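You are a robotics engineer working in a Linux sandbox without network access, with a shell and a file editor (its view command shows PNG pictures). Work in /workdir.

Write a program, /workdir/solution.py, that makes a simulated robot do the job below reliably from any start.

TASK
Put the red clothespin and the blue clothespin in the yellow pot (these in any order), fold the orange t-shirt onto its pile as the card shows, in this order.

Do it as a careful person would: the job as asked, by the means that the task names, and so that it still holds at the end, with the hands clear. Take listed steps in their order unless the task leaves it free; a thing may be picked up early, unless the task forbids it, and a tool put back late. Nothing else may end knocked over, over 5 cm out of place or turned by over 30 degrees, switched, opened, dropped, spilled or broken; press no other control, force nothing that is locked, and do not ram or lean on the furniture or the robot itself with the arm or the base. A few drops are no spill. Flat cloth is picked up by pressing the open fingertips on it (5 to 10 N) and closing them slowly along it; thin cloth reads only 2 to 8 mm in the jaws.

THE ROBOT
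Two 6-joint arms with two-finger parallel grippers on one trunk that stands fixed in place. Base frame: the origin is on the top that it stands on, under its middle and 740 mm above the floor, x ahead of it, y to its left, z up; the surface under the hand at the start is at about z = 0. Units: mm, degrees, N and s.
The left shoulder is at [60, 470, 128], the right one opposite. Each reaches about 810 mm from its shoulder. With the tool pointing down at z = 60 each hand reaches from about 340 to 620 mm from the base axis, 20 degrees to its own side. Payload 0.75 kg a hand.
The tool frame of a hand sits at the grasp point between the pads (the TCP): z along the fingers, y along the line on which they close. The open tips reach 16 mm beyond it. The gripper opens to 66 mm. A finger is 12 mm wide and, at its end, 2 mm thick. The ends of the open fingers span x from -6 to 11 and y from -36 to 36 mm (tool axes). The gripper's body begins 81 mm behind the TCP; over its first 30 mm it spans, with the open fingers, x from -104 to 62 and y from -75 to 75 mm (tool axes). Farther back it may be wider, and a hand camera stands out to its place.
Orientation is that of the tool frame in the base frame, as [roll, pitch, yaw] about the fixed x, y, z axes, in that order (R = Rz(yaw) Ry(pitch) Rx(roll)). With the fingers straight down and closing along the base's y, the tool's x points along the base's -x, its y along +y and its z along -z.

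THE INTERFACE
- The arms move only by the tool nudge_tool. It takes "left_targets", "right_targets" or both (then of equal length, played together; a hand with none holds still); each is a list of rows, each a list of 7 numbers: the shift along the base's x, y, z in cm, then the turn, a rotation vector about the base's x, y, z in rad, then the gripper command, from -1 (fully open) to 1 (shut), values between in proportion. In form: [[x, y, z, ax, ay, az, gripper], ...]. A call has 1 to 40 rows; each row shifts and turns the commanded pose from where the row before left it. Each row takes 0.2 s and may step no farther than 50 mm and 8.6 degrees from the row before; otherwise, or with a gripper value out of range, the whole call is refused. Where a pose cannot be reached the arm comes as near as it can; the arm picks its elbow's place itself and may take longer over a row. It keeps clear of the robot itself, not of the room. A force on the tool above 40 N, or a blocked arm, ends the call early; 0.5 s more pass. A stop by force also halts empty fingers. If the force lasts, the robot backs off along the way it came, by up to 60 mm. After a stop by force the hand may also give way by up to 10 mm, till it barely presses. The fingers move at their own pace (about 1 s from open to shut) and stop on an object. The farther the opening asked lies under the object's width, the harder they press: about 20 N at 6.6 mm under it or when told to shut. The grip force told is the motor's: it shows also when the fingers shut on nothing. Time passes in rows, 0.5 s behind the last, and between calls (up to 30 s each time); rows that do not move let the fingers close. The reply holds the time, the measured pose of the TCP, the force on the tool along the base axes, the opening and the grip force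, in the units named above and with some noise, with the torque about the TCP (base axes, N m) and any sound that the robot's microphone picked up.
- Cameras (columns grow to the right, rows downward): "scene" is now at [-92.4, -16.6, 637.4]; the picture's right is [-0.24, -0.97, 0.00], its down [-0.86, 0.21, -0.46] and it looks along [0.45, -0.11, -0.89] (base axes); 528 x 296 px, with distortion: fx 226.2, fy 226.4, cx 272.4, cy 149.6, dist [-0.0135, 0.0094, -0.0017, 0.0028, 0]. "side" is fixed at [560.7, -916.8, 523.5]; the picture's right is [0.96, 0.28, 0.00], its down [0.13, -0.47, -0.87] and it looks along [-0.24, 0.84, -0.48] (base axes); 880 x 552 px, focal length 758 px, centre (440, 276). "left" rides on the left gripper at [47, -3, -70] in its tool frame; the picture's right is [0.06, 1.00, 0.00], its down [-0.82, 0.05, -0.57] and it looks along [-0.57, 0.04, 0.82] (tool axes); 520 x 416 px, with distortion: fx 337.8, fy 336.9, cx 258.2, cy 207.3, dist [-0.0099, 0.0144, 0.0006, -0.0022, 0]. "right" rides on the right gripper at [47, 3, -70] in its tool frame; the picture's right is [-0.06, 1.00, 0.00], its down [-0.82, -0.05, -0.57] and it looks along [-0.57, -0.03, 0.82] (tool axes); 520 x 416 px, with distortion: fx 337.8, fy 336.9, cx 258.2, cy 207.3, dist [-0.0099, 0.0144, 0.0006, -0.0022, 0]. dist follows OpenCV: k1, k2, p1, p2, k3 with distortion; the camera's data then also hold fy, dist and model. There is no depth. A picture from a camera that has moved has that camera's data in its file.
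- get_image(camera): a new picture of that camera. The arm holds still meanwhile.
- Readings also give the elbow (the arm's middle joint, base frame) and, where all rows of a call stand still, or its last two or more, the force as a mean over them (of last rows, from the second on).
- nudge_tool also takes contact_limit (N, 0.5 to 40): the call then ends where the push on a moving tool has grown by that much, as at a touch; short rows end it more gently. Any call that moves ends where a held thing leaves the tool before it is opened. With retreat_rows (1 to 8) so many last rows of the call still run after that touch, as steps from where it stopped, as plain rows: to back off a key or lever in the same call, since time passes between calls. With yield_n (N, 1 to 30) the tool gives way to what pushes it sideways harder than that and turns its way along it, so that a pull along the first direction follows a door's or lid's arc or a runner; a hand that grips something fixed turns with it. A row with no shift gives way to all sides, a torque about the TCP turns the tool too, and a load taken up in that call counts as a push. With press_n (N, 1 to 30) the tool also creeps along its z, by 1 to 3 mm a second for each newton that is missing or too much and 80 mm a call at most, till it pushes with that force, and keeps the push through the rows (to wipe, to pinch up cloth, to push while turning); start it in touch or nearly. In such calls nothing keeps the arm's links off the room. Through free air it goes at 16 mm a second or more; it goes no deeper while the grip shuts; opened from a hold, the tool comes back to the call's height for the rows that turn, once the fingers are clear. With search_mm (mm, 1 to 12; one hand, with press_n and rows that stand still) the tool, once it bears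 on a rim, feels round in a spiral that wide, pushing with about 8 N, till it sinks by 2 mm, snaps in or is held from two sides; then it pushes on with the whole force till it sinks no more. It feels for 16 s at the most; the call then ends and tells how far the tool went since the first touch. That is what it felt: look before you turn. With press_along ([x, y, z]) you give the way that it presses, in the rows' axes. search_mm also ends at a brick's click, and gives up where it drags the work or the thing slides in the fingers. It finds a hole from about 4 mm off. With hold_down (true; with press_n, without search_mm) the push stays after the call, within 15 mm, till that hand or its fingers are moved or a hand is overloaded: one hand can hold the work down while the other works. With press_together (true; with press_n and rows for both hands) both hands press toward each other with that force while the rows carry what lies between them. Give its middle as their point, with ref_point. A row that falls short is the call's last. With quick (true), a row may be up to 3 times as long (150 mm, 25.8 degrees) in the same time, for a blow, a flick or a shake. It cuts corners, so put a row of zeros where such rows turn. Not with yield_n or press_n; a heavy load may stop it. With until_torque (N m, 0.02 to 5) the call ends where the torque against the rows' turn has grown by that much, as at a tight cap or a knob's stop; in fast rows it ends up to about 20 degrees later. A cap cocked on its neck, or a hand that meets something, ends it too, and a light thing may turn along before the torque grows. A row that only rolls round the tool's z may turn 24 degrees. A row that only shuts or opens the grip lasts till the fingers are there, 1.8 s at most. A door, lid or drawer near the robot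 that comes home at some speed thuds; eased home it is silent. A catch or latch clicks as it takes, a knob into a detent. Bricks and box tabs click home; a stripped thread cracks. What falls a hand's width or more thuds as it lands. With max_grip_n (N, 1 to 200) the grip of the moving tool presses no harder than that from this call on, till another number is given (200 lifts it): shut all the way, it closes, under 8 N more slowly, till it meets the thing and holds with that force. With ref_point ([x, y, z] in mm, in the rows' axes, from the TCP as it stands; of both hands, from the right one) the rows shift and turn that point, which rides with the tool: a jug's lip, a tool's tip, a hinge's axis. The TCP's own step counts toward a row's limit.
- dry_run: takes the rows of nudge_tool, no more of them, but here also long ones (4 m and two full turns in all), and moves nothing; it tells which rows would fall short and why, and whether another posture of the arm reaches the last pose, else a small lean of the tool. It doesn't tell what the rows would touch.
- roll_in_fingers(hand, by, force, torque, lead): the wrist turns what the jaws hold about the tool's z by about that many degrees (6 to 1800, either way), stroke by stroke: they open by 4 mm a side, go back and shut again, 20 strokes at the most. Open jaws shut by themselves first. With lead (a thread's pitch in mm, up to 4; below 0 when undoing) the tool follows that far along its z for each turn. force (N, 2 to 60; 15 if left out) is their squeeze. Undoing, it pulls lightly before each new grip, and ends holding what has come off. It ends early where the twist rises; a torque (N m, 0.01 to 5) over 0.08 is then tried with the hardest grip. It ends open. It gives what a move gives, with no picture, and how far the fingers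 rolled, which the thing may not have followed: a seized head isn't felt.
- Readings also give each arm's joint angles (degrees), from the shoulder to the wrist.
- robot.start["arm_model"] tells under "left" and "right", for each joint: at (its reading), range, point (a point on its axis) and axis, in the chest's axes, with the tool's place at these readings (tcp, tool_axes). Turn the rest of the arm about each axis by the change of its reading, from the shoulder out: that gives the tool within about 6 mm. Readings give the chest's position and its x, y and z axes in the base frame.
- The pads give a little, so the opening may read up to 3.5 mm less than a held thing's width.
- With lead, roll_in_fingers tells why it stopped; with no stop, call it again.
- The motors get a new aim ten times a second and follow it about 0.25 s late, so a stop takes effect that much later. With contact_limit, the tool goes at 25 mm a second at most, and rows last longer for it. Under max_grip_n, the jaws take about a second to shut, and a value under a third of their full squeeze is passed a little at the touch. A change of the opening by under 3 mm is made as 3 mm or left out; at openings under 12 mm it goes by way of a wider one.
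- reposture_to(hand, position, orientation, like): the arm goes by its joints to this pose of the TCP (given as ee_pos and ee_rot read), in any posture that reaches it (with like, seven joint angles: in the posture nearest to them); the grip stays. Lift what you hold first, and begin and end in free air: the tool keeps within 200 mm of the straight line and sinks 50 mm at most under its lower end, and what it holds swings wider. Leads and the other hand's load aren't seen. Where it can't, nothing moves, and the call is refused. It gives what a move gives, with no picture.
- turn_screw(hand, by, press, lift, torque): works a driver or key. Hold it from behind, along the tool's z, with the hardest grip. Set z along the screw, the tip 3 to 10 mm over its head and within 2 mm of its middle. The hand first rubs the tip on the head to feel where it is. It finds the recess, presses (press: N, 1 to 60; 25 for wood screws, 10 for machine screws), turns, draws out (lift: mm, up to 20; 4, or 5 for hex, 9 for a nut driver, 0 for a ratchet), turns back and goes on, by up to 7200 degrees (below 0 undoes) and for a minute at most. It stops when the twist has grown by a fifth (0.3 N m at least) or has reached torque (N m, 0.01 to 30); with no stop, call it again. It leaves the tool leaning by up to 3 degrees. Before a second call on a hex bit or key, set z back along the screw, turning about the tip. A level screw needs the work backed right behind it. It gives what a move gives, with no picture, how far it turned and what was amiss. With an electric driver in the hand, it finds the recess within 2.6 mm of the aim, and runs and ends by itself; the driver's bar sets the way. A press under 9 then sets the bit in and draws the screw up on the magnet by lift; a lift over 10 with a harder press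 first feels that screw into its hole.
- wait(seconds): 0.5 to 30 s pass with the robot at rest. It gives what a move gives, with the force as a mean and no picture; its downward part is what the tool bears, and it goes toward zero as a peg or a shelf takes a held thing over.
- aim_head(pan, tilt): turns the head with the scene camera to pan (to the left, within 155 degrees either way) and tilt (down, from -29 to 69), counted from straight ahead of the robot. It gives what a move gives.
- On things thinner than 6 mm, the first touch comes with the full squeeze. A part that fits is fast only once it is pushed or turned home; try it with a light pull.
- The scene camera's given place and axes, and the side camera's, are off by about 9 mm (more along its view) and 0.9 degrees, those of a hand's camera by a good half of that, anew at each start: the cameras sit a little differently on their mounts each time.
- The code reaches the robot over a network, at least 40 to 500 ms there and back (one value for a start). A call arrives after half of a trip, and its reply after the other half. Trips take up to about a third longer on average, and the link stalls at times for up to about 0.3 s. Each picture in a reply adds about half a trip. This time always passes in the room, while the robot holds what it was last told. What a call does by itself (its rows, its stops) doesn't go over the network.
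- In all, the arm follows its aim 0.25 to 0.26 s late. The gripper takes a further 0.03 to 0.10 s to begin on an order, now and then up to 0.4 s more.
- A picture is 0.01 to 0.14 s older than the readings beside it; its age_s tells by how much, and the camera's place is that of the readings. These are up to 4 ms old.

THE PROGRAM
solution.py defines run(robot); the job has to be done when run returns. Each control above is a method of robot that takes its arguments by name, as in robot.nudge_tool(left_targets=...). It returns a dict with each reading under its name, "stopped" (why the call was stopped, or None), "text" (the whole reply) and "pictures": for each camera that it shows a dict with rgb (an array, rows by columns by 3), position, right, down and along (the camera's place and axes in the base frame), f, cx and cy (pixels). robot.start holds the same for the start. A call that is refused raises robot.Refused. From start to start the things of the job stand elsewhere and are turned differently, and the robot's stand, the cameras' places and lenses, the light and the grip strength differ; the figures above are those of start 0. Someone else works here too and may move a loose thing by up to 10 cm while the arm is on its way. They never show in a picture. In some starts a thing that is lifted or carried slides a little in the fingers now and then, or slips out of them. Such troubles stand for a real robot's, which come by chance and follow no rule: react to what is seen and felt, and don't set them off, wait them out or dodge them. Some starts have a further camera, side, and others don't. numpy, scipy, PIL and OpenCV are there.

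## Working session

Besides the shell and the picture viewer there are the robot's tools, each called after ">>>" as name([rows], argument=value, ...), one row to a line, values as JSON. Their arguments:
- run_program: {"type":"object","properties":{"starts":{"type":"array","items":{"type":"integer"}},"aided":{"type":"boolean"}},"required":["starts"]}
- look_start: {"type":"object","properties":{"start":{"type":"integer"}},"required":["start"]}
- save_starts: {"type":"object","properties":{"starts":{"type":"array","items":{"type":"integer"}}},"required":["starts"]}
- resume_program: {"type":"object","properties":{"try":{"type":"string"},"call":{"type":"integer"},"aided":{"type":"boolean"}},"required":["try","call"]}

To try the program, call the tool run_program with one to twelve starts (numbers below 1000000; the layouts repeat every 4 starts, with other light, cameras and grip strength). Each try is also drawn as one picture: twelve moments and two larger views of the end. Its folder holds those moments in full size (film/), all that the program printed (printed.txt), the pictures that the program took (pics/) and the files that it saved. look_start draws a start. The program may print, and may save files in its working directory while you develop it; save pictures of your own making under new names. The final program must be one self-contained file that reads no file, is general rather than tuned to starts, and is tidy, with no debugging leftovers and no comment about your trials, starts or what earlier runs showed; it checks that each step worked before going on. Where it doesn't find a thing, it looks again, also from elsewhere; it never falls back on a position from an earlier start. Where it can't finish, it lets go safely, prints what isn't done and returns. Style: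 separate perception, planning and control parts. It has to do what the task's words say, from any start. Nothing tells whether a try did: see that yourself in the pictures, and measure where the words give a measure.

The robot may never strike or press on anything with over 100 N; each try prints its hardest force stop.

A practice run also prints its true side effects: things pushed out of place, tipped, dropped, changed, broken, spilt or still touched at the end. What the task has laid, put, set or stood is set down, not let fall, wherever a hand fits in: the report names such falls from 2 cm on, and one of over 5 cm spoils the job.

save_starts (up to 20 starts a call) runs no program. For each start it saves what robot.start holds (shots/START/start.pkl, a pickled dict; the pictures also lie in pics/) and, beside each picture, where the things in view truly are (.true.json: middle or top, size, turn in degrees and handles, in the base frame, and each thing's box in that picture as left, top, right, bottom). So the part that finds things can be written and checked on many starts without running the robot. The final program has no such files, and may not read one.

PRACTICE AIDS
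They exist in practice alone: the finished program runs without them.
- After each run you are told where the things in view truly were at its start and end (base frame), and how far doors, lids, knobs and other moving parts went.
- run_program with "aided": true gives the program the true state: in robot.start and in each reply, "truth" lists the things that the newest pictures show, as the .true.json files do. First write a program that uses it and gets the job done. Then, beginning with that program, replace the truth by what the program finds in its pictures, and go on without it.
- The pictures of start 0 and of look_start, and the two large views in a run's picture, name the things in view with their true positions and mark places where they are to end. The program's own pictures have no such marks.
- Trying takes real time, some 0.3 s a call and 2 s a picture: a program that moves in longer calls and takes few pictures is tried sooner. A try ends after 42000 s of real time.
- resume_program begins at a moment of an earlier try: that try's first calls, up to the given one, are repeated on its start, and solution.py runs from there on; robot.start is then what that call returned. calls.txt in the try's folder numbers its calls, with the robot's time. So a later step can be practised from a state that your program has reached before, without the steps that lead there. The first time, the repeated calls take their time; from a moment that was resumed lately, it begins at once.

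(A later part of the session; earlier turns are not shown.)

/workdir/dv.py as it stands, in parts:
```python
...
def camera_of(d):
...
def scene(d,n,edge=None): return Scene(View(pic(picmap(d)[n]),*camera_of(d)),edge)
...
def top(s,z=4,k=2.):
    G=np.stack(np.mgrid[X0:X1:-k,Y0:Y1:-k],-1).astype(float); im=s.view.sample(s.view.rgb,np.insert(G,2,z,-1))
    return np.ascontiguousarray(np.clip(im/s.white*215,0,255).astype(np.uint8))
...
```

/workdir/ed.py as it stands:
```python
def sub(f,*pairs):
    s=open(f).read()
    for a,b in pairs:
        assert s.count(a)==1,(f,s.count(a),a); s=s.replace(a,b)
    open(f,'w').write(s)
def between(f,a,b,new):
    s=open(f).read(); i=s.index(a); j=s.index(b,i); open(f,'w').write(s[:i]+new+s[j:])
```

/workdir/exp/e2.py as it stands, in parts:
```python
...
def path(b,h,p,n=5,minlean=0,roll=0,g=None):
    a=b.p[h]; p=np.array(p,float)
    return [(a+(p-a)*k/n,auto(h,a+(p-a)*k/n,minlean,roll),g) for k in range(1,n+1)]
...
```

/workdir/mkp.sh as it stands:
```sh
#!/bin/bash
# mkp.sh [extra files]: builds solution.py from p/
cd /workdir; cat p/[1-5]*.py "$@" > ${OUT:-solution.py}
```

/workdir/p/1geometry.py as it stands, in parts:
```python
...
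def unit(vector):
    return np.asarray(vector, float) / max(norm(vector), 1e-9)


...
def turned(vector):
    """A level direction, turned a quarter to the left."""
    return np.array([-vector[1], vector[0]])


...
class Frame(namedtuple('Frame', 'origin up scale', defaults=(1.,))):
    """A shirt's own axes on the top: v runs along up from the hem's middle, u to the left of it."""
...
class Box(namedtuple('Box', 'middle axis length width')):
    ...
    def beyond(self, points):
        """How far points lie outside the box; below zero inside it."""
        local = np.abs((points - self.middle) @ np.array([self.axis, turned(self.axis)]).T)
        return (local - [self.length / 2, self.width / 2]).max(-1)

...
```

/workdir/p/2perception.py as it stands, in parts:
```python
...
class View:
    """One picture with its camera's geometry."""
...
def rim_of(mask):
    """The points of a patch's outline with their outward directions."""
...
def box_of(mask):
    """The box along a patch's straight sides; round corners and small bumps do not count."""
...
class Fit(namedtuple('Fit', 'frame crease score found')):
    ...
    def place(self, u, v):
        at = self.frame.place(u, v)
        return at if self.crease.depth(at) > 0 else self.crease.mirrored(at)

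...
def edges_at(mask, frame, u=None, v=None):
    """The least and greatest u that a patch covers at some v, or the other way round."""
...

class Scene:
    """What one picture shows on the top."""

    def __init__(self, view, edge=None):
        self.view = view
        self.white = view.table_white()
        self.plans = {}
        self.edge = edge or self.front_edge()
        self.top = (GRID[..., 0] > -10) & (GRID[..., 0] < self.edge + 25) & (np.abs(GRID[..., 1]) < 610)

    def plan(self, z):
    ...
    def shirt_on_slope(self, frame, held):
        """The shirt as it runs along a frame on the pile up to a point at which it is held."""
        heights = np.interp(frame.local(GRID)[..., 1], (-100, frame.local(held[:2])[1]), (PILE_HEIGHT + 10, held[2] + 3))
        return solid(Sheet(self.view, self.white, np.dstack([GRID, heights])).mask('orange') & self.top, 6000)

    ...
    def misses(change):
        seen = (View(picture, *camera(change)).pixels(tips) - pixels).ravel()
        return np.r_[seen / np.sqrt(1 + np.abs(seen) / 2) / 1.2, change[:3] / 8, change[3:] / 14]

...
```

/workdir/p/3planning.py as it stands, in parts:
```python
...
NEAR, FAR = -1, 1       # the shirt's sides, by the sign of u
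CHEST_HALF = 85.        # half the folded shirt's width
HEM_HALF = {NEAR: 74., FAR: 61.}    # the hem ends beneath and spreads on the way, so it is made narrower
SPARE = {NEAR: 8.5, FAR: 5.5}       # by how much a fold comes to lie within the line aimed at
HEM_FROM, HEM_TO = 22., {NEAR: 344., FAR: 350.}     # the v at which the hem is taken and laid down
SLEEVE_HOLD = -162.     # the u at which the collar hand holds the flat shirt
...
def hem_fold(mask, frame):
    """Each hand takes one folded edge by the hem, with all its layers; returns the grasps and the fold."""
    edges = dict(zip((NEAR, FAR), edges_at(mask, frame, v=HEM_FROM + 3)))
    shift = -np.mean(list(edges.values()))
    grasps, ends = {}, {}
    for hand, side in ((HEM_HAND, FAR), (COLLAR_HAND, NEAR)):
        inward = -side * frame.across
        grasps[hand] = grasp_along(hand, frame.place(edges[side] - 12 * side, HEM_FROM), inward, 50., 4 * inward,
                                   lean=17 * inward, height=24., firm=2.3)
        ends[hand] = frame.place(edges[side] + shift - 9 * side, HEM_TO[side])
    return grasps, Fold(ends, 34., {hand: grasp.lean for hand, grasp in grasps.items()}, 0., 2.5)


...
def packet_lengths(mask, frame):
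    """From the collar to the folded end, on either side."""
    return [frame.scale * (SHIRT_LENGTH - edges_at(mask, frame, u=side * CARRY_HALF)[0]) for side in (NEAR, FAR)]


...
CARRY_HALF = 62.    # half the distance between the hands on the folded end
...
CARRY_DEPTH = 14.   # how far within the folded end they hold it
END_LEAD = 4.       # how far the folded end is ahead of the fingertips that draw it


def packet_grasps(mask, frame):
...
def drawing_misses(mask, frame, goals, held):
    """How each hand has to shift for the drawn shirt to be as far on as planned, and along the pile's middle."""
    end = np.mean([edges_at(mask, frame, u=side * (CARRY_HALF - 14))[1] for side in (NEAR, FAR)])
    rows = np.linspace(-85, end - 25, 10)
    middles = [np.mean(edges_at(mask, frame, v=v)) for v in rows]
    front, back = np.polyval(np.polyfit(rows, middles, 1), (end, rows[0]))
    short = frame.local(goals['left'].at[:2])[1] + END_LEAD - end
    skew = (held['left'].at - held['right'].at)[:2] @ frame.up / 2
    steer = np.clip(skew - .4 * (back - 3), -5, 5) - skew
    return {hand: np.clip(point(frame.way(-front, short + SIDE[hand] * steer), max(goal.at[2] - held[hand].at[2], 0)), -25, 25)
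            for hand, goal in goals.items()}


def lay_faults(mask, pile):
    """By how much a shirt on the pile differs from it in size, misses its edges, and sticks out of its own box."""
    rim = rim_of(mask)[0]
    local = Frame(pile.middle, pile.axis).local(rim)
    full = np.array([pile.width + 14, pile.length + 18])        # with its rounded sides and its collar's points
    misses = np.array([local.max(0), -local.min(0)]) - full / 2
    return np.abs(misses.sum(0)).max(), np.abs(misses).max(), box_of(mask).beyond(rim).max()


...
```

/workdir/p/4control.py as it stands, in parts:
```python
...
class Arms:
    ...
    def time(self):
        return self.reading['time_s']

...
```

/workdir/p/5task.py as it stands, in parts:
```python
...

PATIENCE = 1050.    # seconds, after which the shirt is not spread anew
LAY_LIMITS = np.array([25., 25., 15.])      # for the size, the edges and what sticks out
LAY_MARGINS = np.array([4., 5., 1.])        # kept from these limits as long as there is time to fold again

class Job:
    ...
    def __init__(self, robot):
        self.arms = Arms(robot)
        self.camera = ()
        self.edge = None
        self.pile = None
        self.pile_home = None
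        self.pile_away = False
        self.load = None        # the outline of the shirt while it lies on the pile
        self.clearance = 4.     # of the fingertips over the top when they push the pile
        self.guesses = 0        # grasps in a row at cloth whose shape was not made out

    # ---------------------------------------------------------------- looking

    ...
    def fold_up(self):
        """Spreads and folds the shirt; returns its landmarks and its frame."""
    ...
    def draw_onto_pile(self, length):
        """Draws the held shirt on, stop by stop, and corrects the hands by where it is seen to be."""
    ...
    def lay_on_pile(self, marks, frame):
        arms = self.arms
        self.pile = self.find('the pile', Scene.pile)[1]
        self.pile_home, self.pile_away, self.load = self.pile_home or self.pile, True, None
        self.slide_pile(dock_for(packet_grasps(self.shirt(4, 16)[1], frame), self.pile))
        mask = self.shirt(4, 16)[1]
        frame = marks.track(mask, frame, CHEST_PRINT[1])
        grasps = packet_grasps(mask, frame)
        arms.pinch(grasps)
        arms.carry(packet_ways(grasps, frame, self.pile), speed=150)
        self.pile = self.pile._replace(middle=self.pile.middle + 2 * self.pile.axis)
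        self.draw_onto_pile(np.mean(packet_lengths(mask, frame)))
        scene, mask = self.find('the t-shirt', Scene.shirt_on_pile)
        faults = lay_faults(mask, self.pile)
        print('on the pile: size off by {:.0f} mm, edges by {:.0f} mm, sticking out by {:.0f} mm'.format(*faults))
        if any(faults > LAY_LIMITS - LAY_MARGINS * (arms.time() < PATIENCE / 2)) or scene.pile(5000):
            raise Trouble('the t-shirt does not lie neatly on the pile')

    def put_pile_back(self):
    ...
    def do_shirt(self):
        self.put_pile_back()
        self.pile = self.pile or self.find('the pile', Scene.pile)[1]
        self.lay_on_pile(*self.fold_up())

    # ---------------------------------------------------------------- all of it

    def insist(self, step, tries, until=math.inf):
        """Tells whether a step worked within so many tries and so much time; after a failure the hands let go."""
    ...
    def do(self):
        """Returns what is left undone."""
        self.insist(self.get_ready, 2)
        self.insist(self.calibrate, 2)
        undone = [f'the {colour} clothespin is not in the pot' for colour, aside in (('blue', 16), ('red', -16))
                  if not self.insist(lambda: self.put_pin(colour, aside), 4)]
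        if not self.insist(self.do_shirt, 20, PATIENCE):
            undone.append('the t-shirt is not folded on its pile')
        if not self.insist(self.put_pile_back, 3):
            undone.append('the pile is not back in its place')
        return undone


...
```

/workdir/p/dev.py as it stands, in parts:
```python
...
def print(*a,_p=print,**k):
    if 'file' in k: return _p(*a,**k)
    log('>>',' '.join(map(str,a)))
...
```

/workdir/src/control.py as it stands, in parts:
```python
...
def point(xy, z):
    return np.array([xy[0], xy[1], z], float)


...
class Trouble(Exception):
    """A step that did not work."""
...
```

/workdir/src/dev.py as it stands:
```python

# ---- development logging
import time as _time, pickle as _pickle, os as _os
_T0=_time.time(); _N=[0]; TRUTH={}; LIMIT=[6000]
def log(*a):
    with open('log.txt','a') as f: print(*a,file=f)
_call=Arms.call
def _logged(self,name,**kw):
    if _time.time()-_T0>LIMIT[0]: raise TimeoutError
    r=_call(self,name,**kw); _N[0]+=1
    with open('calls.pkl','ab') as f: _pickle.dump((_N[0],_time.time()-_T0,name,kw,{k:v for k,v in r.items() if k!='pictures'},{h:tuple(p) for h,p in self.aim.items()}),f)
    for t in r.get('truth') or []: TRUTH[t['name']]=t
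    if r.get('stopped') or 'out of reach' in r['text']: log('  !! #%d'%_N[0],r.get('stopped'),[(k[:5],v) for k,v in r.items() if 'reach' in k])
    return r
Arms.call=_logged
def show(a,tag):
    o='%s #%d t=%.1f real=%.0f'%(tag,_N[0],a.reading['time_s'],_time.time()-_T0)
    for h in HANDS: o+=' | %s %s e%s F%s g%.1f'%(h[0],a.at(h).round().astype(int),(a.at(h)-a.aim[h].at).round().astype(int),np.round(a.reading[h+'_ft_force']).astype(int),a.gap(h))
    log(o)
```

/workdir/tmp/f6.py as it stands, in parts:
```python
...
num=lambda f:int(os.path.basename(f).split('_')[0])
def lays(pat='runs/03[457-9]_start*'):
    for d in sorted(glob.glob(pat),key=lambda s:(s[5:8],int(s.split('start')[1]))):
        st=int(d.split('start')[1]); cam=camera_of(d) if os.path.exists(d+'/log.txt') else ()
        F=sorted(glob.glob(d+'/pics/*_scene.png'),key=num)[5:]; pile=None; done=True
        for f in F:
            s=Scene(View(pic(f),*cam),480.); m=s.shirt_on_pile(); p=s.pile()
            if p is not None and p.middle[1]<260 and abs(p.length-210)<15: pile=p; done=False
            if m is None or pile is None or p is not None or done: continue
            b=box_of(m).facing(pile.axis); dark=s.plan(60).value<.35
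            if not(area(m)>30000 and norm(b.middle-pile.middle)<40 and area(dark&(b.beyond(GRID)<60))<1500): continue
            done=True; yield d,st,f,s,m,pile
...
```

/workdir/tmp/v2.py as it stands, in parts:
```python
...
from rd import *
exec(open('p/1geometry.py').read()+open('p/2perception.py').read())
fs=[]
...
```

View /workdir/tmp/a.png

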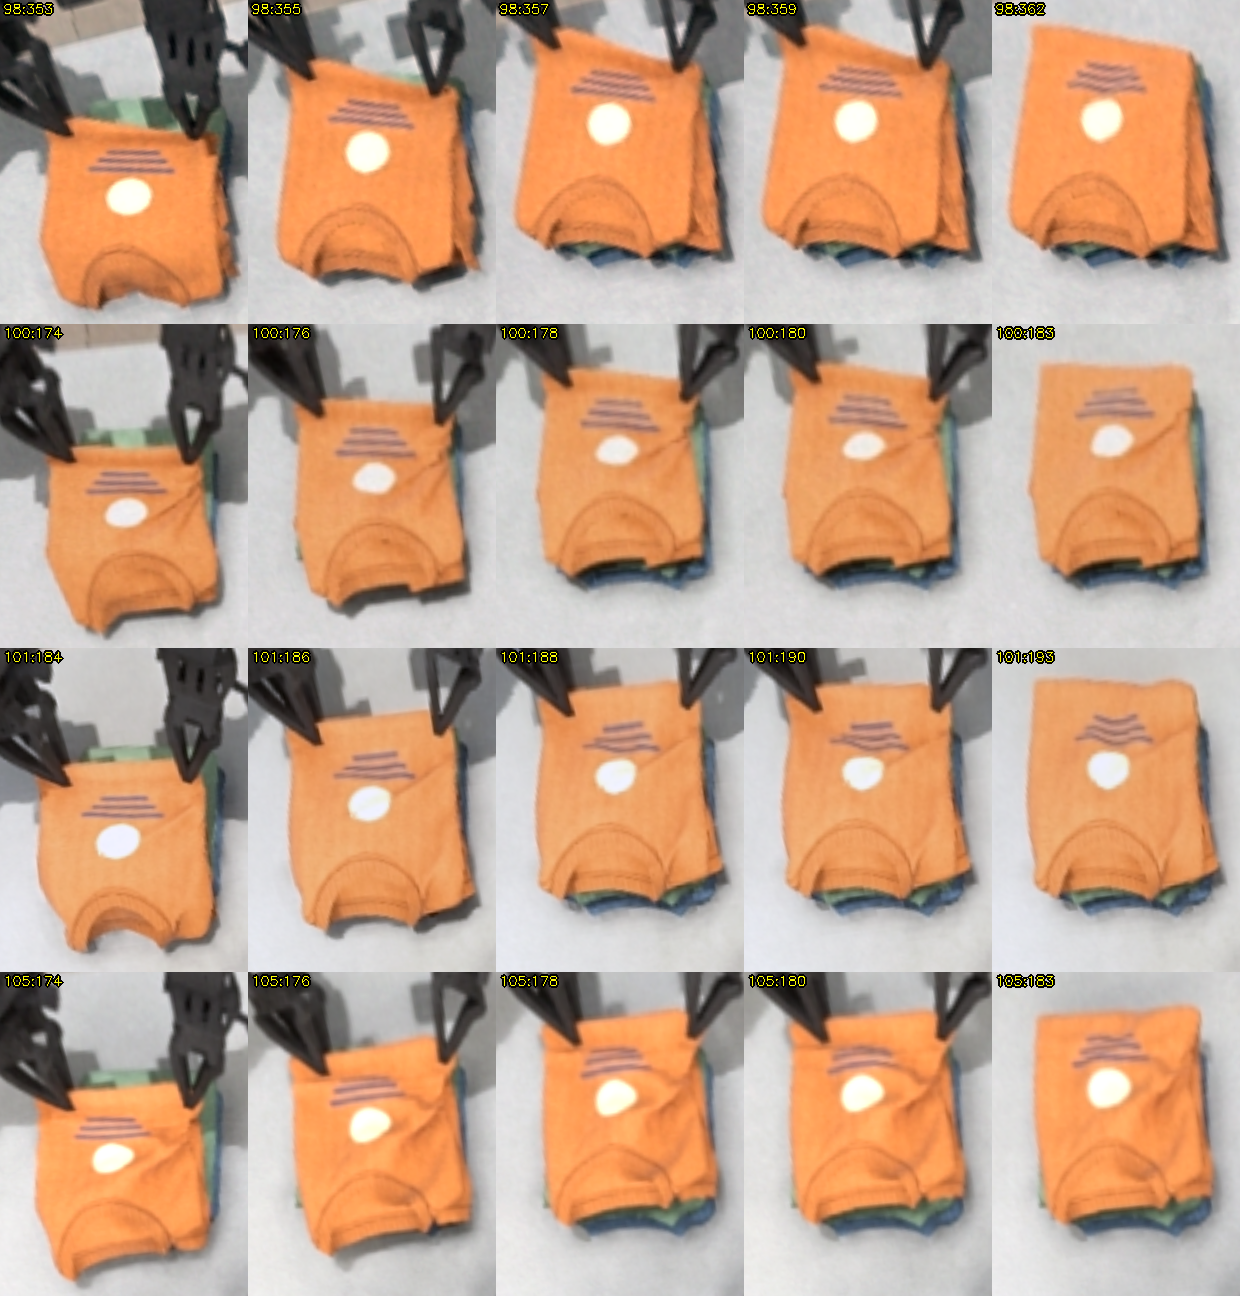

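```bash
cd /workdir; cat > tmp/f8.py <<'EOF'
import sys; sys.path.insert(0,'/workdir/tmp')
from f6 import *
R=[]
for d,st,f,s,m,pile in lays():
    cam=camera_of(d) if os.path.exists(d+'/log.txt') else ()
    F=[g for g in sorted(glob.glob(d+'/pics/*_scene.png'),key=num) if num(g)<=num(f)][-5:]; fr=Frame(pile.middle,pile.axis); txt=[]; row=[]
    for g,(al,ab) in zip(F,((14,76),(72,40),(102,36),(102,26),(102,13))):
        sc=Scene(View(pic(g),*cam),480.); mk=sc.shirt_on_slope(fr,point(fr.place(0,al),42+ab))
        us=np.linspace(-32,40,10); ends=[edges_at(mk,fr,u=u)[1] for u in us]; e,end=np.polyfit(us,ends,1); old=np.mean([edges_at(mk,fr,u=u)[1] for u in(48,-48)])
        rows=np.linspace(-85,end-25,10); t,c=np.polyfit(rows,[np.mean(edges_at(mk,fr,v=v)) for v in rows],1)
        txt.append('e%5.1f t%5.1f c%3.0f d%3.0f'%(np.degrees(e),np.degrees(t),c,end-old)); row+=[np.degrees(e),np.degrees(t),c,end-old]
    e=np.degrees(np.polyfit(np.linspace(-62,62,12),[edges_at(m,fr,u=u)[1] for u in np.linspace(-62,62,12)],1)[0])
    print('%3d L%d'%(st,st%4),' | '.join(txt),'| full e %.1f'%e); R.append(row+[e])
R=np.array(R); np.set_printoptions(linewidth=200,suppress=True,precision=1); print(R.mean(0)); print(R.std(0))
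for i in range(5): print(i,'e - final',np.mean(R[:,4*i]-R[:,-1]).round(1),np.std(R[:,4*i]-R[:,-1]).round(1),'e+t',np.mean(R[:,4*i]+R[:,4*i+1]).round(1))
EOF
./py tmp/f8.py
```

```text
 86 L2 e  8.2 t -5.5 c -2 d -1 | e  6.3 t  1.6 c -0 d -1 | e  3.9 t  5.2 c -5 d -1 | e  3.3 t  6.2 c -4 d -0 | e  0.2 t  7.0 c -1 d -2 | full e -1.2
 87 L3 e  6.9 t -6.9 c  2 d -2 | e -1.8 t -2.0 c  8 d  1 | e -7.9 t  0.5 c  8 d  1 | e  8.6 t  0.0 c  8 d  1 | e -4.7 t -0.4 c  9 d -1 | full e -3.2
 88 L0 e  1.0 t -2.6 c -1 d -1 | e  1.3 t  1.3 c  2 d -0 | e  0.2 t  2.4 c  1 d -1 | e  1.4 t  2.0 c  1 d -0 | e  3.2 t  2.8 c  3 d -4 | full e 1.4
 89 L1 e -3.6 t -3.6 c -1 d -3 | e -3.4 t  0.8 c  1 d -1 | e -1.1 t  1.2 c  2 d -2 | e  1.9 t  0.4 c  3 d -2 | e  6.8 t -0.2 c  3 d -2 | full e 5.4
 92 L0 e  1.1 t -1.3 c -3 d -2 | e  1.1 t  1.0 c -2 d -2 | e -0.1 t  2.8 c -2 d -1 | e  0.1 t  2.2 c -2 d -1 | e -3.0 t  2.2 c -1 d -3 | full e -3.5
 93 L1 e  0.4 t -3.5 c -5 d -1 | e -2.1 t -0.2 c -3 d -2 | e -2.6 t  0.3 c -2 d -3 | e -2.3 t -0.3 c -2 d -2 | e  3.0 t  1.0 c  0 d -1 | full e 2.5
 94 L2 e -1.8 t  2.2 c  0 d -2 | e 11.5 t  2.7 c  1 d -2 | e  4.4 t  7.2 c -3 d -3 | e  2.7 t  7.6 c -2 d -3 | e -0.5 t  7.9 c -1 d -1 | full e -0.9
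 95 L3 e  5.5 t  4.7 c  3 d -1 | e -0.2 t  5.9 c -1 d -0 | e -7.2 t  6.5 c -2 d  1 | e  0.3 t  6.1 c -2 d  3 | e  5.1 t  6.8 c  0 d -3 | full e 1.6
 96 L0 e  5.7 t -2.8 c  2 d -1 | e  6.2 t  0.5 c  0 d -1 | e  2.4 t  1.5 c -0 d -1 | e  5.2 t  0.8 c -0 d -1 | e  7.0 t  1.7 c  1 d -3 | full e 3.3
 97 L1 e -0.4 t -1.2 c  4 d -2 | e -5.2 t  1.3 c  2 d -2 | e -7.7 t  2.4 c -0 d -3 | e  1.2 t  0.6 c -1 d -3 | e -6.5 t  1.7 c  0 d -4 | full e -7.2
 98 L2 e  2.4 t -1.4 c -7 d -2 | e 10.7 t  1.1 c -1 d -3 | e 14.4 t -0.4 c  2 d -2 | e 14.4 t -0.7 c  3 d -2 | e  5.5 t  1.0 c  6 d -3 | full e 4.3
 98 L2 e 10.0 t  1.8 c-10 d -0 | e 19.0 t  1.2 c -4 d -0 | e 23.3 t -0.4 c  2 d  0 | e 22.4 t -0.1 c  3 d -0 | e 11.9 t  0.7 c  5 d -1 | full e 10.5
 99 L3 e  3.9 t  3.0 c -0 d -4 | e  1.1 t  4.1 c -5 d -9 | e  1.5 t  3.0 c -4 d -6 | e  3.4 t  2.2 c -4 d -9 | e -2.2 t  2.8 c -3 d -3 | full e -1.9
100 L0 e  2.6 t  4.0 c -1 d -3 | e  5.7 t  3.0 c -4 d -2 | e  8.2 t  1.3 c -0 d -1 | e 11.7 t  1.2 c  0 d -1 | e  2.8 t  1.3 c  1 d -2 | full e 1.3
101 L1 e -1.2 t  1.1 c  1 d -2 | e -1.9 t  3.9 c -3 d -2 | e -1.5 t  3.6 c -5 d -3 | e  3.5 t  3.2 c -4 d -2 | e  5.2 t  4.2 c -2 d -1 | full e 1.3
101 L1 e -3.3 t -1.9 c  1 d -1 | e -6.0 t  1.9 c -1 d -2 | e -6.1 t  1.6 c -1 d -3 | e -2.8 t  1.3 c -1 d -4 | e -4.8 t  1.4 c  0 d -3 | full e -5.0
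102 L2 e  7.3 t  0.0 c -9 d -2 | e 15.7 t  0.8 c -2 d -2 | e 20.0 t -0.4 c  3 d -2 | e 18.0 t -0.3 c  4 d -2 | e 10.1 t  1.5 c  7 d -2 | full e 7.4
102 L2 e  4.7 t -5.4 c-13 d -3 | e 12.1 t -1.7 c  4 d -2 | e 14.2 t -0.8 c  5 d -1 | e 11.5 t -0.5 c  6 d -1 | e  8.2 t  1.4 c  9 d -2 | full e 8.0
103 L3 e -7.5 t  4.7 c  8 d -2 | e-10.0 t  2.4 c -6 d -6 | e -8.2 t  2.2 c -4 d -7 | e -7.9 t  2.1 c -3 d -6 | e  1.5 t  2.9 c -1 d -3 | full e -0.5
104 L0 e  4.3 t -1.4 c  0 d -1 | e  3.7 t  1.4 c -1 d -1 | e  2.3 t  1.5 c -0 d -1 | e  7.9 t  0.5 c -0 d -0 | e  2.9 t  1.7 c  2 d  0 | full e 1.9
105 L1 e -3.5 t  1.2 c  4 d -2 | e -7.5 t  5.8 c -5 d -3 | e -3.1 t  4.5 c -7 d -3 | e -0.5 t  4.0 c -7 d -2 | e -2.1 t  4.5 c -6 d -1 | full e -3.3
106 L2 e  5.3 t -0.2 c-11 d -4 | e 15.3 t -1.7 c -0 d -4 | e 17.0 t -1.5 c  7 d -3 | e 15.7 t -1.8 c  7 d -3 | e  7.0 t -1.3 c  9 d -1 | full e 6.6
107 L3 e  2.8 t -0.6 c -2 d -2 | e -5.0 t  3.4 c -0 d  1 | e -6.2 t  1.5 c -1 d  1 | e -0.5 t  1.7 c -0 d  2 | e -4.7 t  1.4 c  2 d  1 | full e -2.1
[ 2.2 -0.7 -1.7 -1.9  2.9  1.7 -0.9 -1.9  2.6  2.  -0.3 -1.9  5.2  1.7  0.1 -1.7  2.3  2.3  1.8 -2.   1.2]
[4.3 3.1 5.2 1.  7.9 2.  3.  2.2 9.2 2.2 3.6 2.  7.3 2.3 3.7 2.4 5.1 2.3 3.9 1.2 4.4]
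0 e - final 1.0 4.6 e+t 1.5
1 e - final 1.7 5.6 e+t 4.6
2 e - final 1.4 6.3 e+t 4.6
3 e - final 4.0 5.2 e+t 6.9
4 e - final 1.1 1.5 e+t 4.6
```

```bash
cd /workdir; python3 - <<'EOF'
from ed import *
sub('p/2perception.py',
("""class Scene:
    \"\"\"What one picture shows on the top.\"\"\"
""","""def midline(mask, frame, first, last):
    \"\"\"The slope and the u at v = 0 of the line along a patch's middle, between two values of v.\"\"\"
    rows = np.linspace(first, last, 10)
    return np.polyfit(rows, [np.mean(edges_at(mask, frame, v=v)) for v in rows], 1)


class Scene:
    \"\"\"What one picture shows on the top.\"\"\"
"""))
sub('p/3planning.py',
("HEM_HALF = {NEAR: 74., FAR: 61.}","HEM_HALF = {NEAR: 68., FAR: 62.}"),
("HEM_FROM, HEM_TO = 22., {NEAR: 344., FAR: 350.}     # the v","HEM_FROM, HEM_TO = 22., 343.        # the v"),
("HEM_TO[side])","HEM_TO)"),
("""    rows = np.linspace(-85, end - 25, 10)
    middles = [np.mean(edges_at(mask, frame, v=v)) for v in rows]
    front, back = np.polyval(np.polyfit(rows, middles, 1), (end, rows[0]))
""","""    slope, aside = midline(mask, frame, -85, end - 25)
"""),
("steer = np.clip(skew - .4 * (back - 3), -5, 5) - skew","steer = np.clip(skew + CARRY_HALF * (slope - np.clip(slope, -SLANT, SLANT)), -5, 5) - skew"),
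("frame.way(-front, short","frame.way(-aside, short"),
("""END_LEAD = 4.       # how far the folded end is ahead of the fingertips that draw it
""","""END_LEAD = 4.       # how far the folded end is ahead of the fingertips that draw it
SLANT = .04         # a slope to the pile's axis that is left alone, as steering skews the folded end
"""),
("""    rim = rim_of(mask)[0]
    local = Frame(pile.middle, pile.axis).local(rim)
""","""    frame, (rim, normals) = Frame(pile.middle, pile.axis), rim_of(mask)
    local = frame.local(rim)
"""),
("""    return np.abs(misses.sum(0)).max(), np.abs(misses).max(), box_of(mask).beyond(rim).max()
""","""    up = unit(frame.way(midline(mask, frame, -85, 85)[0], 1))
    sticking = max((rim @ way).max() - np.percentile(rim[normals @ way > .9] @ way, percent)
                   for way, percent in ((up, 60), (-up, 60), (turned(up), 30), (-turned(up), 30)))      # a flare counts
    return np.array([np.abs(misses.sum(0)).max(), np.abs(misses).max(), sticking])
"""))
EOF
./py tmp/f6.py | cut -c1-44,100-; sed -n 1,109p p/1geometry.py | grep -n -A14 "class Frame"; cat p/dev.py | head -90
```

```text
034  86 L2 261 now [15. 19. 14.] pile-aligne widths 167..196 taper 29
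034  87 L3 252 now [13. 12.  9.] pile-aligneths 159..176 taper 17
034  88 L0 240 now [11.  8. 14.] pile-aligne 3.3 widths 164..196 taper 32
034  89 L1 270 now [ 6.  5. 14.] pile-aligne-0.2 widths 161..185 taper 24
034  92 L0 253 now [ 9. 10.  9.] pile-aligneths 157..177 taper 20
034  93 L1 253 now [13. 12. 12.] pile-aligne 1.5 widths 160..174 taper 14
034  94 L2 238 now [19. 22. 15.] pile-aligne widths 166..199 taper 33
034  95 L3 261 now [ 9. 11. 13.] pile-aligne widths 161..190 taper 29
035  96 L0 189 now [ 3.  7. 12.] pile-aligne 1.9 widths 167..188 taper 20
035  97 L1 261 now [17. 11. 10.] pile-aligne 2.0 widths 159..165 taper 7
035  98 L2 198 now [13.  7. 13.] pile-aligne 1.6 widths 174..199 taper 25
035  98 L2 362 now [23. 13. 17.] pile-aligne 1.0 widths 168..208 taper 40
035  99 L3 217 now [ 9. 13. 11.] pile-aligne widths 150..174 taper 23
035 100 L0 183 now [10. 10.  9.] pile-aligne widths 155..170 taper 15
035 101 L1 193 now [ 6. 13. 12.] pile-aligne 4.6 widths 166..184 taper 18
035 101 L1 358 now [20. 12.  7.] pile-aligneths 161..171 taper 10
035 102 L2 201 now [18.  9. 16.] pile-aligne 2.2 widths 172..206 taper 33
035 102 L2 350 now [ 4.  8. 12.] pile-aligne 1.8 widths 168..187 taper 19
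035 103 L3 213 now [12. 10. 14.] pile-aligne 3.0 widths 159..180 taper 21
035 104 L0 182 now [ 4.  5. 12.] pile-aligneths 159..183 taper 25
035 105 L1 183 now [ 4. 12.  9.] pile-aligne widths 165..174 taper 9
035 106 L2 203 now [12. 10. 14.] pile-aligneths 160..188 taper 28
035 107 L3 189 now [ 9. 10. 11.] pile-aligne 2.0 widths 159..180 taper 21
65:class Frame(namedtuple('Frame', 'origin up scale', defaults=(1.,))):
66-    """A shirt's own axes on the top: v runs along up from the hem's middle, u to the left of it."""
67-
68-    @property
69-    def across(self):
70-        return turned(self.up)
71-
72-    def way(self, *uv):
73-        return np.reshape(uv, (-1, 2)).squeeze() @ np.array([self.across, self.up])
74-
75-    def place(self, *uv):
76-        return self.origin + self.scale * self.way(*uv)
77-
78-    def local(self, points):
79-        return (points - self.origin) @ np.array([self.across, self.up]).T / self.scale


# ---- development logging
import time as _time, pickle as _pickle, functools as _ft
_T0=_time.time(); _N=[0]; TRUTH={}; LIMIT=[11500]; LOCAL=[False]; _A=[None]
class Stop(Exception): pass
def fmt(x):
    if isinstance(x,np.ndarray): return 'mask%d'%area(x) if x.dtype==bool else str(np.round(x).astype(int).tolist()).replace(' ','')
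    if isinstance(x,Fit): return 'fit %d o%s up%d s%.3f'%(x.score,fmt(x.frame.origin),heading(x.frame.up),x.frame.scale)
    if isinstance(x,Box): return 'box(%s %d %dx%d)'%(fmt(x.middle),heading(x.axis),x.length,x.width)
    if isinstance(x,Grasp): return 'G(%s y%d g%d)'%(fmt(x.at),x.yaw,x.gap)
    if isinstance(x,dict): return '{'+' '.join('%s:%s'%(k[0],fmt(v)) for k,v in x.items())+'}'
    if isinstance(x,(tuple,list)): return '('+' '.join(map(fmt,x))+')'
    if isinstance(x,(float,np.floating)): return '%.0f'%x
    return str(x)[:40]
def log(*a):
    with open('log.txt','a') as f: print('#%d t%.0f r%d'%(_N[0],_A[0].reading['time_s'],(_time.time()-_T0)/60),*[x if isinstance(x,str) else fmt(x) for x in a],file=f)
_call=Arms.call
def _logged(self,name,**kw):
    _A[0]=self; LOCAL[0]='setbox' in vars(type(self.robot))
    if _time.time()-_T0>LIMIT[0]: raise Stop
    r=_call(self,name,**kw); _N[0]+=1
    with open('calls.pkl','ab') as f: _pickle.dump((_N[0],_time.time()-_T0,name,kw,{k:v for k,v in r.items() if k!='pictures'},{h:tuple(p) for h,p in self.aim.items()}),f)
    for t in r.get('truth') or []: TRUTH[t['name']]=t
    if r.get('stopped') or 'out of reach' in r['text']: log('  !!',str(r.get('stopped')),str([(k[:5],v) for k,v in r.items() if 'reach' in k]),hands())
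    return r
Arms.call=_logged
def hands():
    a=_A[0]; return ' | '.join('%s %s e%s L%d g%.1f'%(h[0],fmt(a.at(h)),fmt(a.at(h)-a.aim[h].at+1e-9),math.degrees(math.acos(min(1,-a.turn(h)[2,2]))),a.gap(h)) for h in HANDS if norm(a.at(h)-parked(h).at)>40)
def snap(*cams):
    a=_A[0]
    if LOCAL[0]: return
    for c in cams:
        if c!='side' or 'side' in a.robot.start['pictures']: a.call('get_image',camera=a.names.get(c,c))
def truth():
    t=TRUTH.get('orange t-shirt')
    return '' if not t else 'T%s open %.2f top %d'%(fmt(np.array(t['own_corners']+[t['neck']])[:,:2]),t['lies_open'],t['top_z'])
def safely(f,*a,**k):
    try: f(*a,**k)
    except Stop: raise
    except Exception as e: log('HOOK',repr(e))
def watch(owner,name,after=None,before=None):
    old=getattr(owner,name) if owner else globals()[name]
    def new(*a,**k):
        if before: safely(before,*a,**k)
        r=old(*a,**k)
        if after: safely(after,r,*a,**k)
        return r
    setattr(owner,name,new) if owner else globals().__setitem__(name,new)
watch(None,'fit_shirt',lambda r,m:log(r,m,truth()))
watch(Scene,'wrinkles',lambda r,*a:log('wrinkles %.1f'%r))
watch(None,'diagonal_drape',lambda r,l,*a:a and log('span',a,r.span,truth()))
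watch(Landmarks,'track',lambda r,l,m,f,*a:log('track',r.origin,'%.1f'%heading(r.up),'neck',r.place(0,416),truth()))
watch(Scene,'way_into_pot',lambda r,s,c,h,p,q:log('way',r,s.pot(),h,[np.array(TRUTH[n]['centre']) for n in ('pot',c+' clothespin') if n in TRUTH]))
watch(Arms,'carry',lambda r,a,w,**k:snap('side') if len(w)>1 else 0)
watch(None,'lies_flat',lambda r,f,m,l:log('flat',r,[f.frame.local(p.at[:2]) for p in m.values()],'%.1f %.1f %.1f %.1f'%(f.seen('hem',1,(156,0)),f.seen('side',1),f.seen('sleeve',1),f.seen('shoulder',1))))
watch(Scene,'shows_print',lambda r,*a:log('print',r))
watch(None,'fit_camera',lambda r,p,t,q:log('camera',r[0],len(t),'res %.1f'%np.abs(View(p,*r).pixels(t)-q).mean()))
watch(Scene,'hanging_length',lambda r,*a:log('hang',r,hands(),truth()))
watch(Arms,'try_pinch',lambda r,a,g,n:(log('pinched',r,hands()),snap(*g)),lambda a,g,n:log('pinch',g))
watch(Arms,'push',lambda r,a,*p:log('push',p[0],p[1][0][0],heading(p[1][0][1]),p[1][-1][0],heading(p[1][-1][1])))
watch(Arms,'let_go',None,lambda a,h,*r:log('let go',hands()))
watch(Job,'fold',lambda r,*a:snap('side'))
watch(Job,'track_pile',lambda r,j:log('pile',j.pile,[np.array(TRUTH[n]['centre'][:2]+[TRUTH[n]['yaw']-90]) for n in TRUTH if 'folded' in n]))
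watch(None,'strip_misses',lambda r,m,f:log('strip',np.array(list(r.values()))[:,[0,4,7,10,14]],f.origin,heading(f.up),truth()))
watch(None,'packet_faults',lambda r,m,f,p:log('packet',r,[edges_at(m,f,u=u)[0] for u in (-62,0,62)],truth()))
watch(Job,'pick_pin',lambda r,j,h,c,p,z:log('pin',c,p,r,hands()))
watch(Scene,'in_pot',lambda r,s,c:log('in pot',c,r,[np.array(TRUTH[n]['centre']) for n in ('pot',c+' clothespin') if n in TRUTH]))
watch(Job,'recover',None,lambda j:log('RECOVER',hands()))
watch(None,'lay_faults',lambda r,m,p:(log('on pile',r,box_of(m).facing(p.axis),p,truth()),snap('side')))
watch(None,'drawing_misses',lambda r,m,f,g,a:log('draw',r,'goal',[p.at for p in g.values()],'at',[p.at for p in a.values()]))
watch(Job,'slide_pile',lambda r,j,g:snap('side'))
def extend(t): LIMIT[0]=max(LIMIT[0],t)
watch(Job,'lay_by_side',None,lambda *a:extend(12300))
watch(Job,'fold',None,lambda *a:extend(13800))
watch(Job,'lay_on_pile',None,lambda *a:extend(14400))
def print(*a,_p=print,**k):
    if 'file' in k: return _p(*a,**k)
    log('>>',' '.join(map(str,a)))
_put=Job.put_pin
Job.put_pin=lambda j,*a: None if LOCAL[0] else _put(j,*a)
_run=run
def run(robot):
    try: _run(robot)
    except Stop: log('TIME')
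    except Exception:
        import traceback; log('CRASH',traceback.format_exc())
```

```bash
cd /workdir; python3 - <<'EOF'
from ed import *
sub('p/5task.py',
("PATIENCE = 1050.","PATIENCE = 1100."),
("LAY_MARGINS = np.array([4., 5., 1.])","LAY_MARGINS = np.array([4., 5., 0.])"),
("""        self.guesses = 0        # grasps in a row at cloth whose shape was not made out
""","""        self.guesses = 0        # grasps in a row at cloth whose shape was not made out
        self.neat = False       # whether the shirt was left on the pile within the limits
"""),
("""        self.draw_onto_pile(np.mean(packet_lengths(mask, frame)))
        scene, mask""","""        self.draw_onto_pile(np.mean(packet_lengths(mask, frame)))

    def check_lay(self):
        \"\"\"Has an untidy shirt folded again; the less time is left for that, the worse it has to be.\"\"\"
        scene, mask"""),
("""        if any(faults > LAY_LIMITS - LAY_MARGINS * (arms.time() < PATIENCE / 2)) or scene.pile(5000):
            raise Trouble('the t-shirt does not lie neatly on the pile')
""","""        lateness = 2 * self.arms.time() / PATIENCE
        if any(faults > (LAY_LIMITS * lateness if lateness > 1 else LAY_LIMITS - LAY_MARGINS)) or scene.pile(5000):
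            raise Trouble('the t-shirt does not lie neatly on the pile')
        self.neat = all(faults <= LAY_LIMITS)
"""),
("""        self.lay_on_pile(*self.fold_up())
""","""        self.lay_on_pile(*self.fold_up())
        self.check_lay()
"""),
("""        if not self.insist(self.do_shirt, 20, PATIENCE):
            undone.append('the t-shirt is not folded on its pile')
""","""        self.insist(self.do_shirt, 20, PATIENCE)
        if not self.neat:
            undone.append('the t-shirt is not folded neatly on its pile')
"""))
EOF
diff -r old/p035 p; ./mkp.sh p/dev.py; ./py tmp/l3.py 0 | tail -15; grep -E "HOOK|CRASH" loc/*/log.txt; tail -22 $(ls -t loc/*/log.txt | head -1) | cut -c1-220; cat tmp/l3.py
```

```text
diff -r old/p035/2perception.py p/2perception.py
302a303,308
> def midline(mask, frame, first, last):
>     """The slope and the u at v = 0 of the line along a patch's middle, between two values of v."""
>     rows = np.linspace(first, last, 10)
>     return np.polyfit(rows, [np.mean(edges_at(mask, frame, v=v)) for v in rows], 1)
> 
> 
diff -r old/p035/3planning.py p/3planning.py
292c292
< HEM_HALF = {NEAR: 74., FAR: 61.}    # the hem ends beneath and spreads on the way, so it is made narrower
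---
> HEM_HALF = {NEAR: 68., FAR: 62.}    # the hem ends beneath and spreads on the way, so it is made narrower
294c294
< HEM_FROM, HEM_TO = 22., {NEAR: 344., FAR: 350.}     # the v at which the hem is taken and laid down
---
> HEM_FROM, HEM_TO = 22., 343.        # the v at which the hem is taken and laid down
342c342
<         ends[hand] = frame.place(edges[side] + shift - 9 * side, HEM_TO[side])
---
>         ends[hand] = frame.place(edges[side] + shift - 9 * side, HEM_TO)
378a379
> SLANT = .04         # a slope to the pile's axis that is left alone, as steering skews the folded end
429,431c430
<     rows = np.linspace(-85, end - 25, 10)
<     middles = [np.mean(edges_at(mask, frame, v=v)) for v in rows]
<     front, back = np.polyval(np.polyfit(rows, middles, 1), (end, rows[0]))
---
>     slope, aside = midline(mask, frame, -85, end - 25)
434,435c433,434
<     steer = np.clip(skew - .4 * (back - 3), -5, 5) - skew
<     return {hand: np.clip(point(frame.way(-front, short + SIDE[hand] * steer), max(goal.at[2] - held[hand].at[2], 0)), -25, 25)
---
>     steer = np.clip(skew + CARRY_HALF * (slope - np.clip(slope, -SLANT, SLANT)), -5, 5) - skew
>     return {hand: np.clip(point(frame.way(-aside, short + SIDE[hand] * steer), max(goal.at[2] - held[hand].at[2], 0)), -25, 25)
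441,442c440,441
<     rim = rim_of(mask)[0]
<     local = Frame(pile.middle, pile.axis).local(rim)
---
>     frame, (rim, normals) = Frame(pile.middle, pile.axis), rim_of(mask)
>     local = frame.local(rim)
445c444,447
<     return np.abs(misses.sum(0)).max(), np.abs(misses).max(), box_of(mask).beyond(rim).max()
---
>     up = unit(frame.way(midline(mask, frame, -85, 85)[0], 1))
>     sticking = max((rim @ way).max() - np.percentile(rim[normals @ way > .9] @ way, percent)
>                    for way, percent in ((up, 60), (-up, 60), (turned(up), 30), (-turned(up), 30)))      # a flare counts
>     return np.array([np.abs(misses.sum(0)).max(), np.abs(misses).max(), sticking])
diff -r old/p035/5task.py p/5task.py
3c3
< PATIENCE = 1050.    # seconds, after which the shirt is not spread anew
---
> PATIENCE = 1100.    # seconds, after which the shirt is not spread anew
5c5
< LAY_MARGINS = np.array([4., 5., 1.])        # kept from these limits as long as there is time to fold again
---
> LAY_MARGINS = np.array([4., 5., 0.])        # kept from these limits as long as there is time to fold again
20a21
>         self.neat = False       # whether the shirt was left on the pile within the limits
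320a322,324
> 
>     def check_lay(self):
>         """Has an untidy shirt folded again; the less time is left for that, the worse it has to be."""
324c328,329
<         if any(faults > LAY_LIMITS - LAY_MARGINS * (arms.time() < PATIENCE / 2)) or scene.pile(5000):
---
>         lateness = 2 * self.arms.time() / PATIENCE
>         if any(faults > (LAY_LIMITS * lateness if lateness > 1 else LAY_LIMITS - LAY_MARGINS)) or scene.pile(5000):
325a331
>         self.neat = all(faults <= LAY_LIMITS)
335a342
>         self.check_lay()
365,366c372,374
<         if not self.insist(self.do_shirt, 20, PATIENCE):
<             undone.append('the t-shirt is not folded on its pile')
---
>         self.insist(self.do_shirt, 20, PATIENCE)
>         if not self.neat:
>             undone.append('the t-shirt is not folded neatly on its pile')
0 cal t23 []
0 unfold t72 []
0 diag side t94 []
0 side t109 []
[array([-101.,   21.]), array([-133.,  357.])]
0 near t115 []
0 far t129 []
0 hem t146 [(130.9, 'hands collide'), (131.7, 'hands collide'), (131.9, 'hands collide')]
0 pile t189 [(166.7, 'hands collide'), (166.9, 'hands collide'), (167.1, 'hands collide'), (170.5, 'left body hits table'), (170.5, 'hands collide')]
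[286. 148.  88.]
0 back t220 []
[295. 397.  88.]
#44 t79 r0 pinched True l [140,281,1] e[0,0,0] L0 g0.0 | r [435,102,0] e[0,0,0] L32 g0.0
#46 t88 r0 let go l [98,182,16] e[0,0,0] L0 g0.0 | r [68,-165,16] e[0,0,0] L0 g0.0
#48 t94 r0 pinch {l:G([344,186] y-89 g44) r:G([384,-146] y70 g44)}
#51 t100 r0 pinched True l [344,186,5] e[0,0,0] L0 g1.8 | r [383,-146,4] e[0,0,0] L0 g1.8
#54 t111 r0 let go l [148,180,17] e[0,0,0] L29 g1.8 | r [160,-159,17] e[0,0,0] L29 g1.8
#57 t114 r0 pinch {l:G([344,186] y-89 g44) r:G([384,-146] y70 g44)}
#60 t121 r0 pinched True l [344,186,5] e[0,0,0] L0 g1.8 | r [384,-146,4] e[0,0,0] L0 g1.8
#61 t124 r0 let go l [191,175,17] e[0,0,0] L29 g1.8 | r [197,-160,17] e[0,0,0] L29 g1.8
#64 t128 r0 pinch {l:G([252,181] y-89 g50) r:G([146,181] y90 g50)}
#67 t136 r0 pinched True l [252,181,12] e[0,0,0] L16 g1.8 | r [146,181,12] e[0,0,0] L26 g1.8
#68 t140 r0 let go l [257,-140,34] e[0,0,0] L30 g1.8 | r [145,-140,34] e[0,0,0] L17 g1.8
#73 t145 r0 pile box([297,402] -2 234x196) ()
#79 t164 r0 push left [301,504] -92 [288,249] -99
#80 t164 r0 pile box([284,150] -1 234x196) ()
#80 t164 r0 pinch {l:G([263,-32] y0 g54) r:G([139,-34] y0 g54)}
#83 t171 r0 pinched True l [263,-32,1] e[0,0,0] L26 g0.0 | r [139,-34,1] e[0,0,0] L26 g0.0
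#88 t184 r0 let go l [391,208,68] e[0,0,0] L44 g0.0 | r [387,84,68] e[0,0,0] L52 g0.0
#91 t189 r0 pile box([284,150] -2 234x196) ()
#97 t205 r0 push right [281,47] 88 [285,174] 88
#98 t205 r0 pile box([289,272] -1 234x196) ()
#104 t219 r0 push left [285,170] 88 [290,300] 88
#105 t219 r0 pile box([294,399] -2 234x196) ()
# kinematic smoke test of the later stages, cloth switched off
import sys,os; sys.path.insert(0,'/workdir')
import loc,numpy as np
import robot as RB, cloth as C
for seed in map(int,sys.argv[1:]):
    out=f'/workdir/loc/{seed}'; r=RB.Robot(seed,out=out,aided=True,state=(205,-10,-90,False),noise=0.3); os.chdir(out)
    m=loc.load('/workdir/solution.py'); run=C.J.run; C.J.run=lambda n:None
    m.find_fingertips=lambda v,at,R:v.pixels(at); job=m.Job(r); job.get_ready(); job.calibrate(); job.pile=job.find('pile',m.Scene.pile)[1]
    m.Arms.holds=lambda s,h,l=0: s.aim[h].gap==0
    sc,mask=job.shirt(4); fit=m.fit_shirt(mask); lane=m.free_lane(sc.pot(),job.pile); fr=fit.frame; A=job.arms
    def stage(n): print(seed,n,'t%.0f'%r.t,[w for w in r.warn if 'presses' not in w[1]][:6]); r.warn.clear()
    stage('cal')
    h,g=m.heap_grasp(mask,job.edge,job.pile); A.grab(h,g); m.lay_faults=lambda *a:(0,0,0)
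    m.Scene.hanging_length=lambda *a:480.; tip_of=m.tip_of; n=[0]
    def fake(mask,merit):
        n[0]+=1; s=(-1,1)[n[0]%2==0]; return np.array([335.,-25*s]),m.compass(122*s)
    m.tip_of=fake; job.unfold(h,False,lane); stage('unfold'); m.tip_of=tip_of
    g={'left':m.grasp_along('left',np.array([140.,281]),m.compass(-56),50.,0),'right':m.grasp_along('right',np.array([435.,102]),m.compass(171),44.,0)}
    job.lay_by_side(g,lane); A.let_go(m.HANDS); stage('diag side')
    g=m.side_grasps(mask,fit,job.edge); job.lay_by_side(g,lane); stage('side'); print([fr.local(p.at[:2]).round() for p in A.held().values()])
    job.fold(m.side_fold(fr,A.held(),-1,m.collar_hand_error(fr,A.held()))); stage('near')
    A.pinch(g); job.fold(m.side_fold(fr,A.held(),1,2.)); stage('far')
    body=m.drawn(fr.place(np.array([(-64,0),(62,0),(92,420),(-92,420)])))
    g,f=m.hem_fold(body,fr); A.pinch(g); job.fold(f); stage('hem')
    body=m.drawn(fr.place(np.array([(-88,222),(88,222),(92,420),(-92,420)])))
    m.drawing_misses=lambda *a:dict.fromkeys(m.HANDS,np.zeros(3)); sc.pile=lambda *a:None; job.shirt=lambda *a:(sc,body); find=job.find; job.find=lambda w,f:(sc,body) if "shirt" in w else find(w,f); C.X[:C.N,2]=-500
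    m.Landmarks.track=lambda s,k,f,v=0:f; m.snap=getattr(m,"snap",None); job.lay_on_pile(m.Landmarks(body,fr),fr); stage('pile'); print(np.round(r.pile))
    job.put_pile_back(); stage('back'); print(np.round(r.pile))
    C.J.run=run; os.chdir('/workdir')
```

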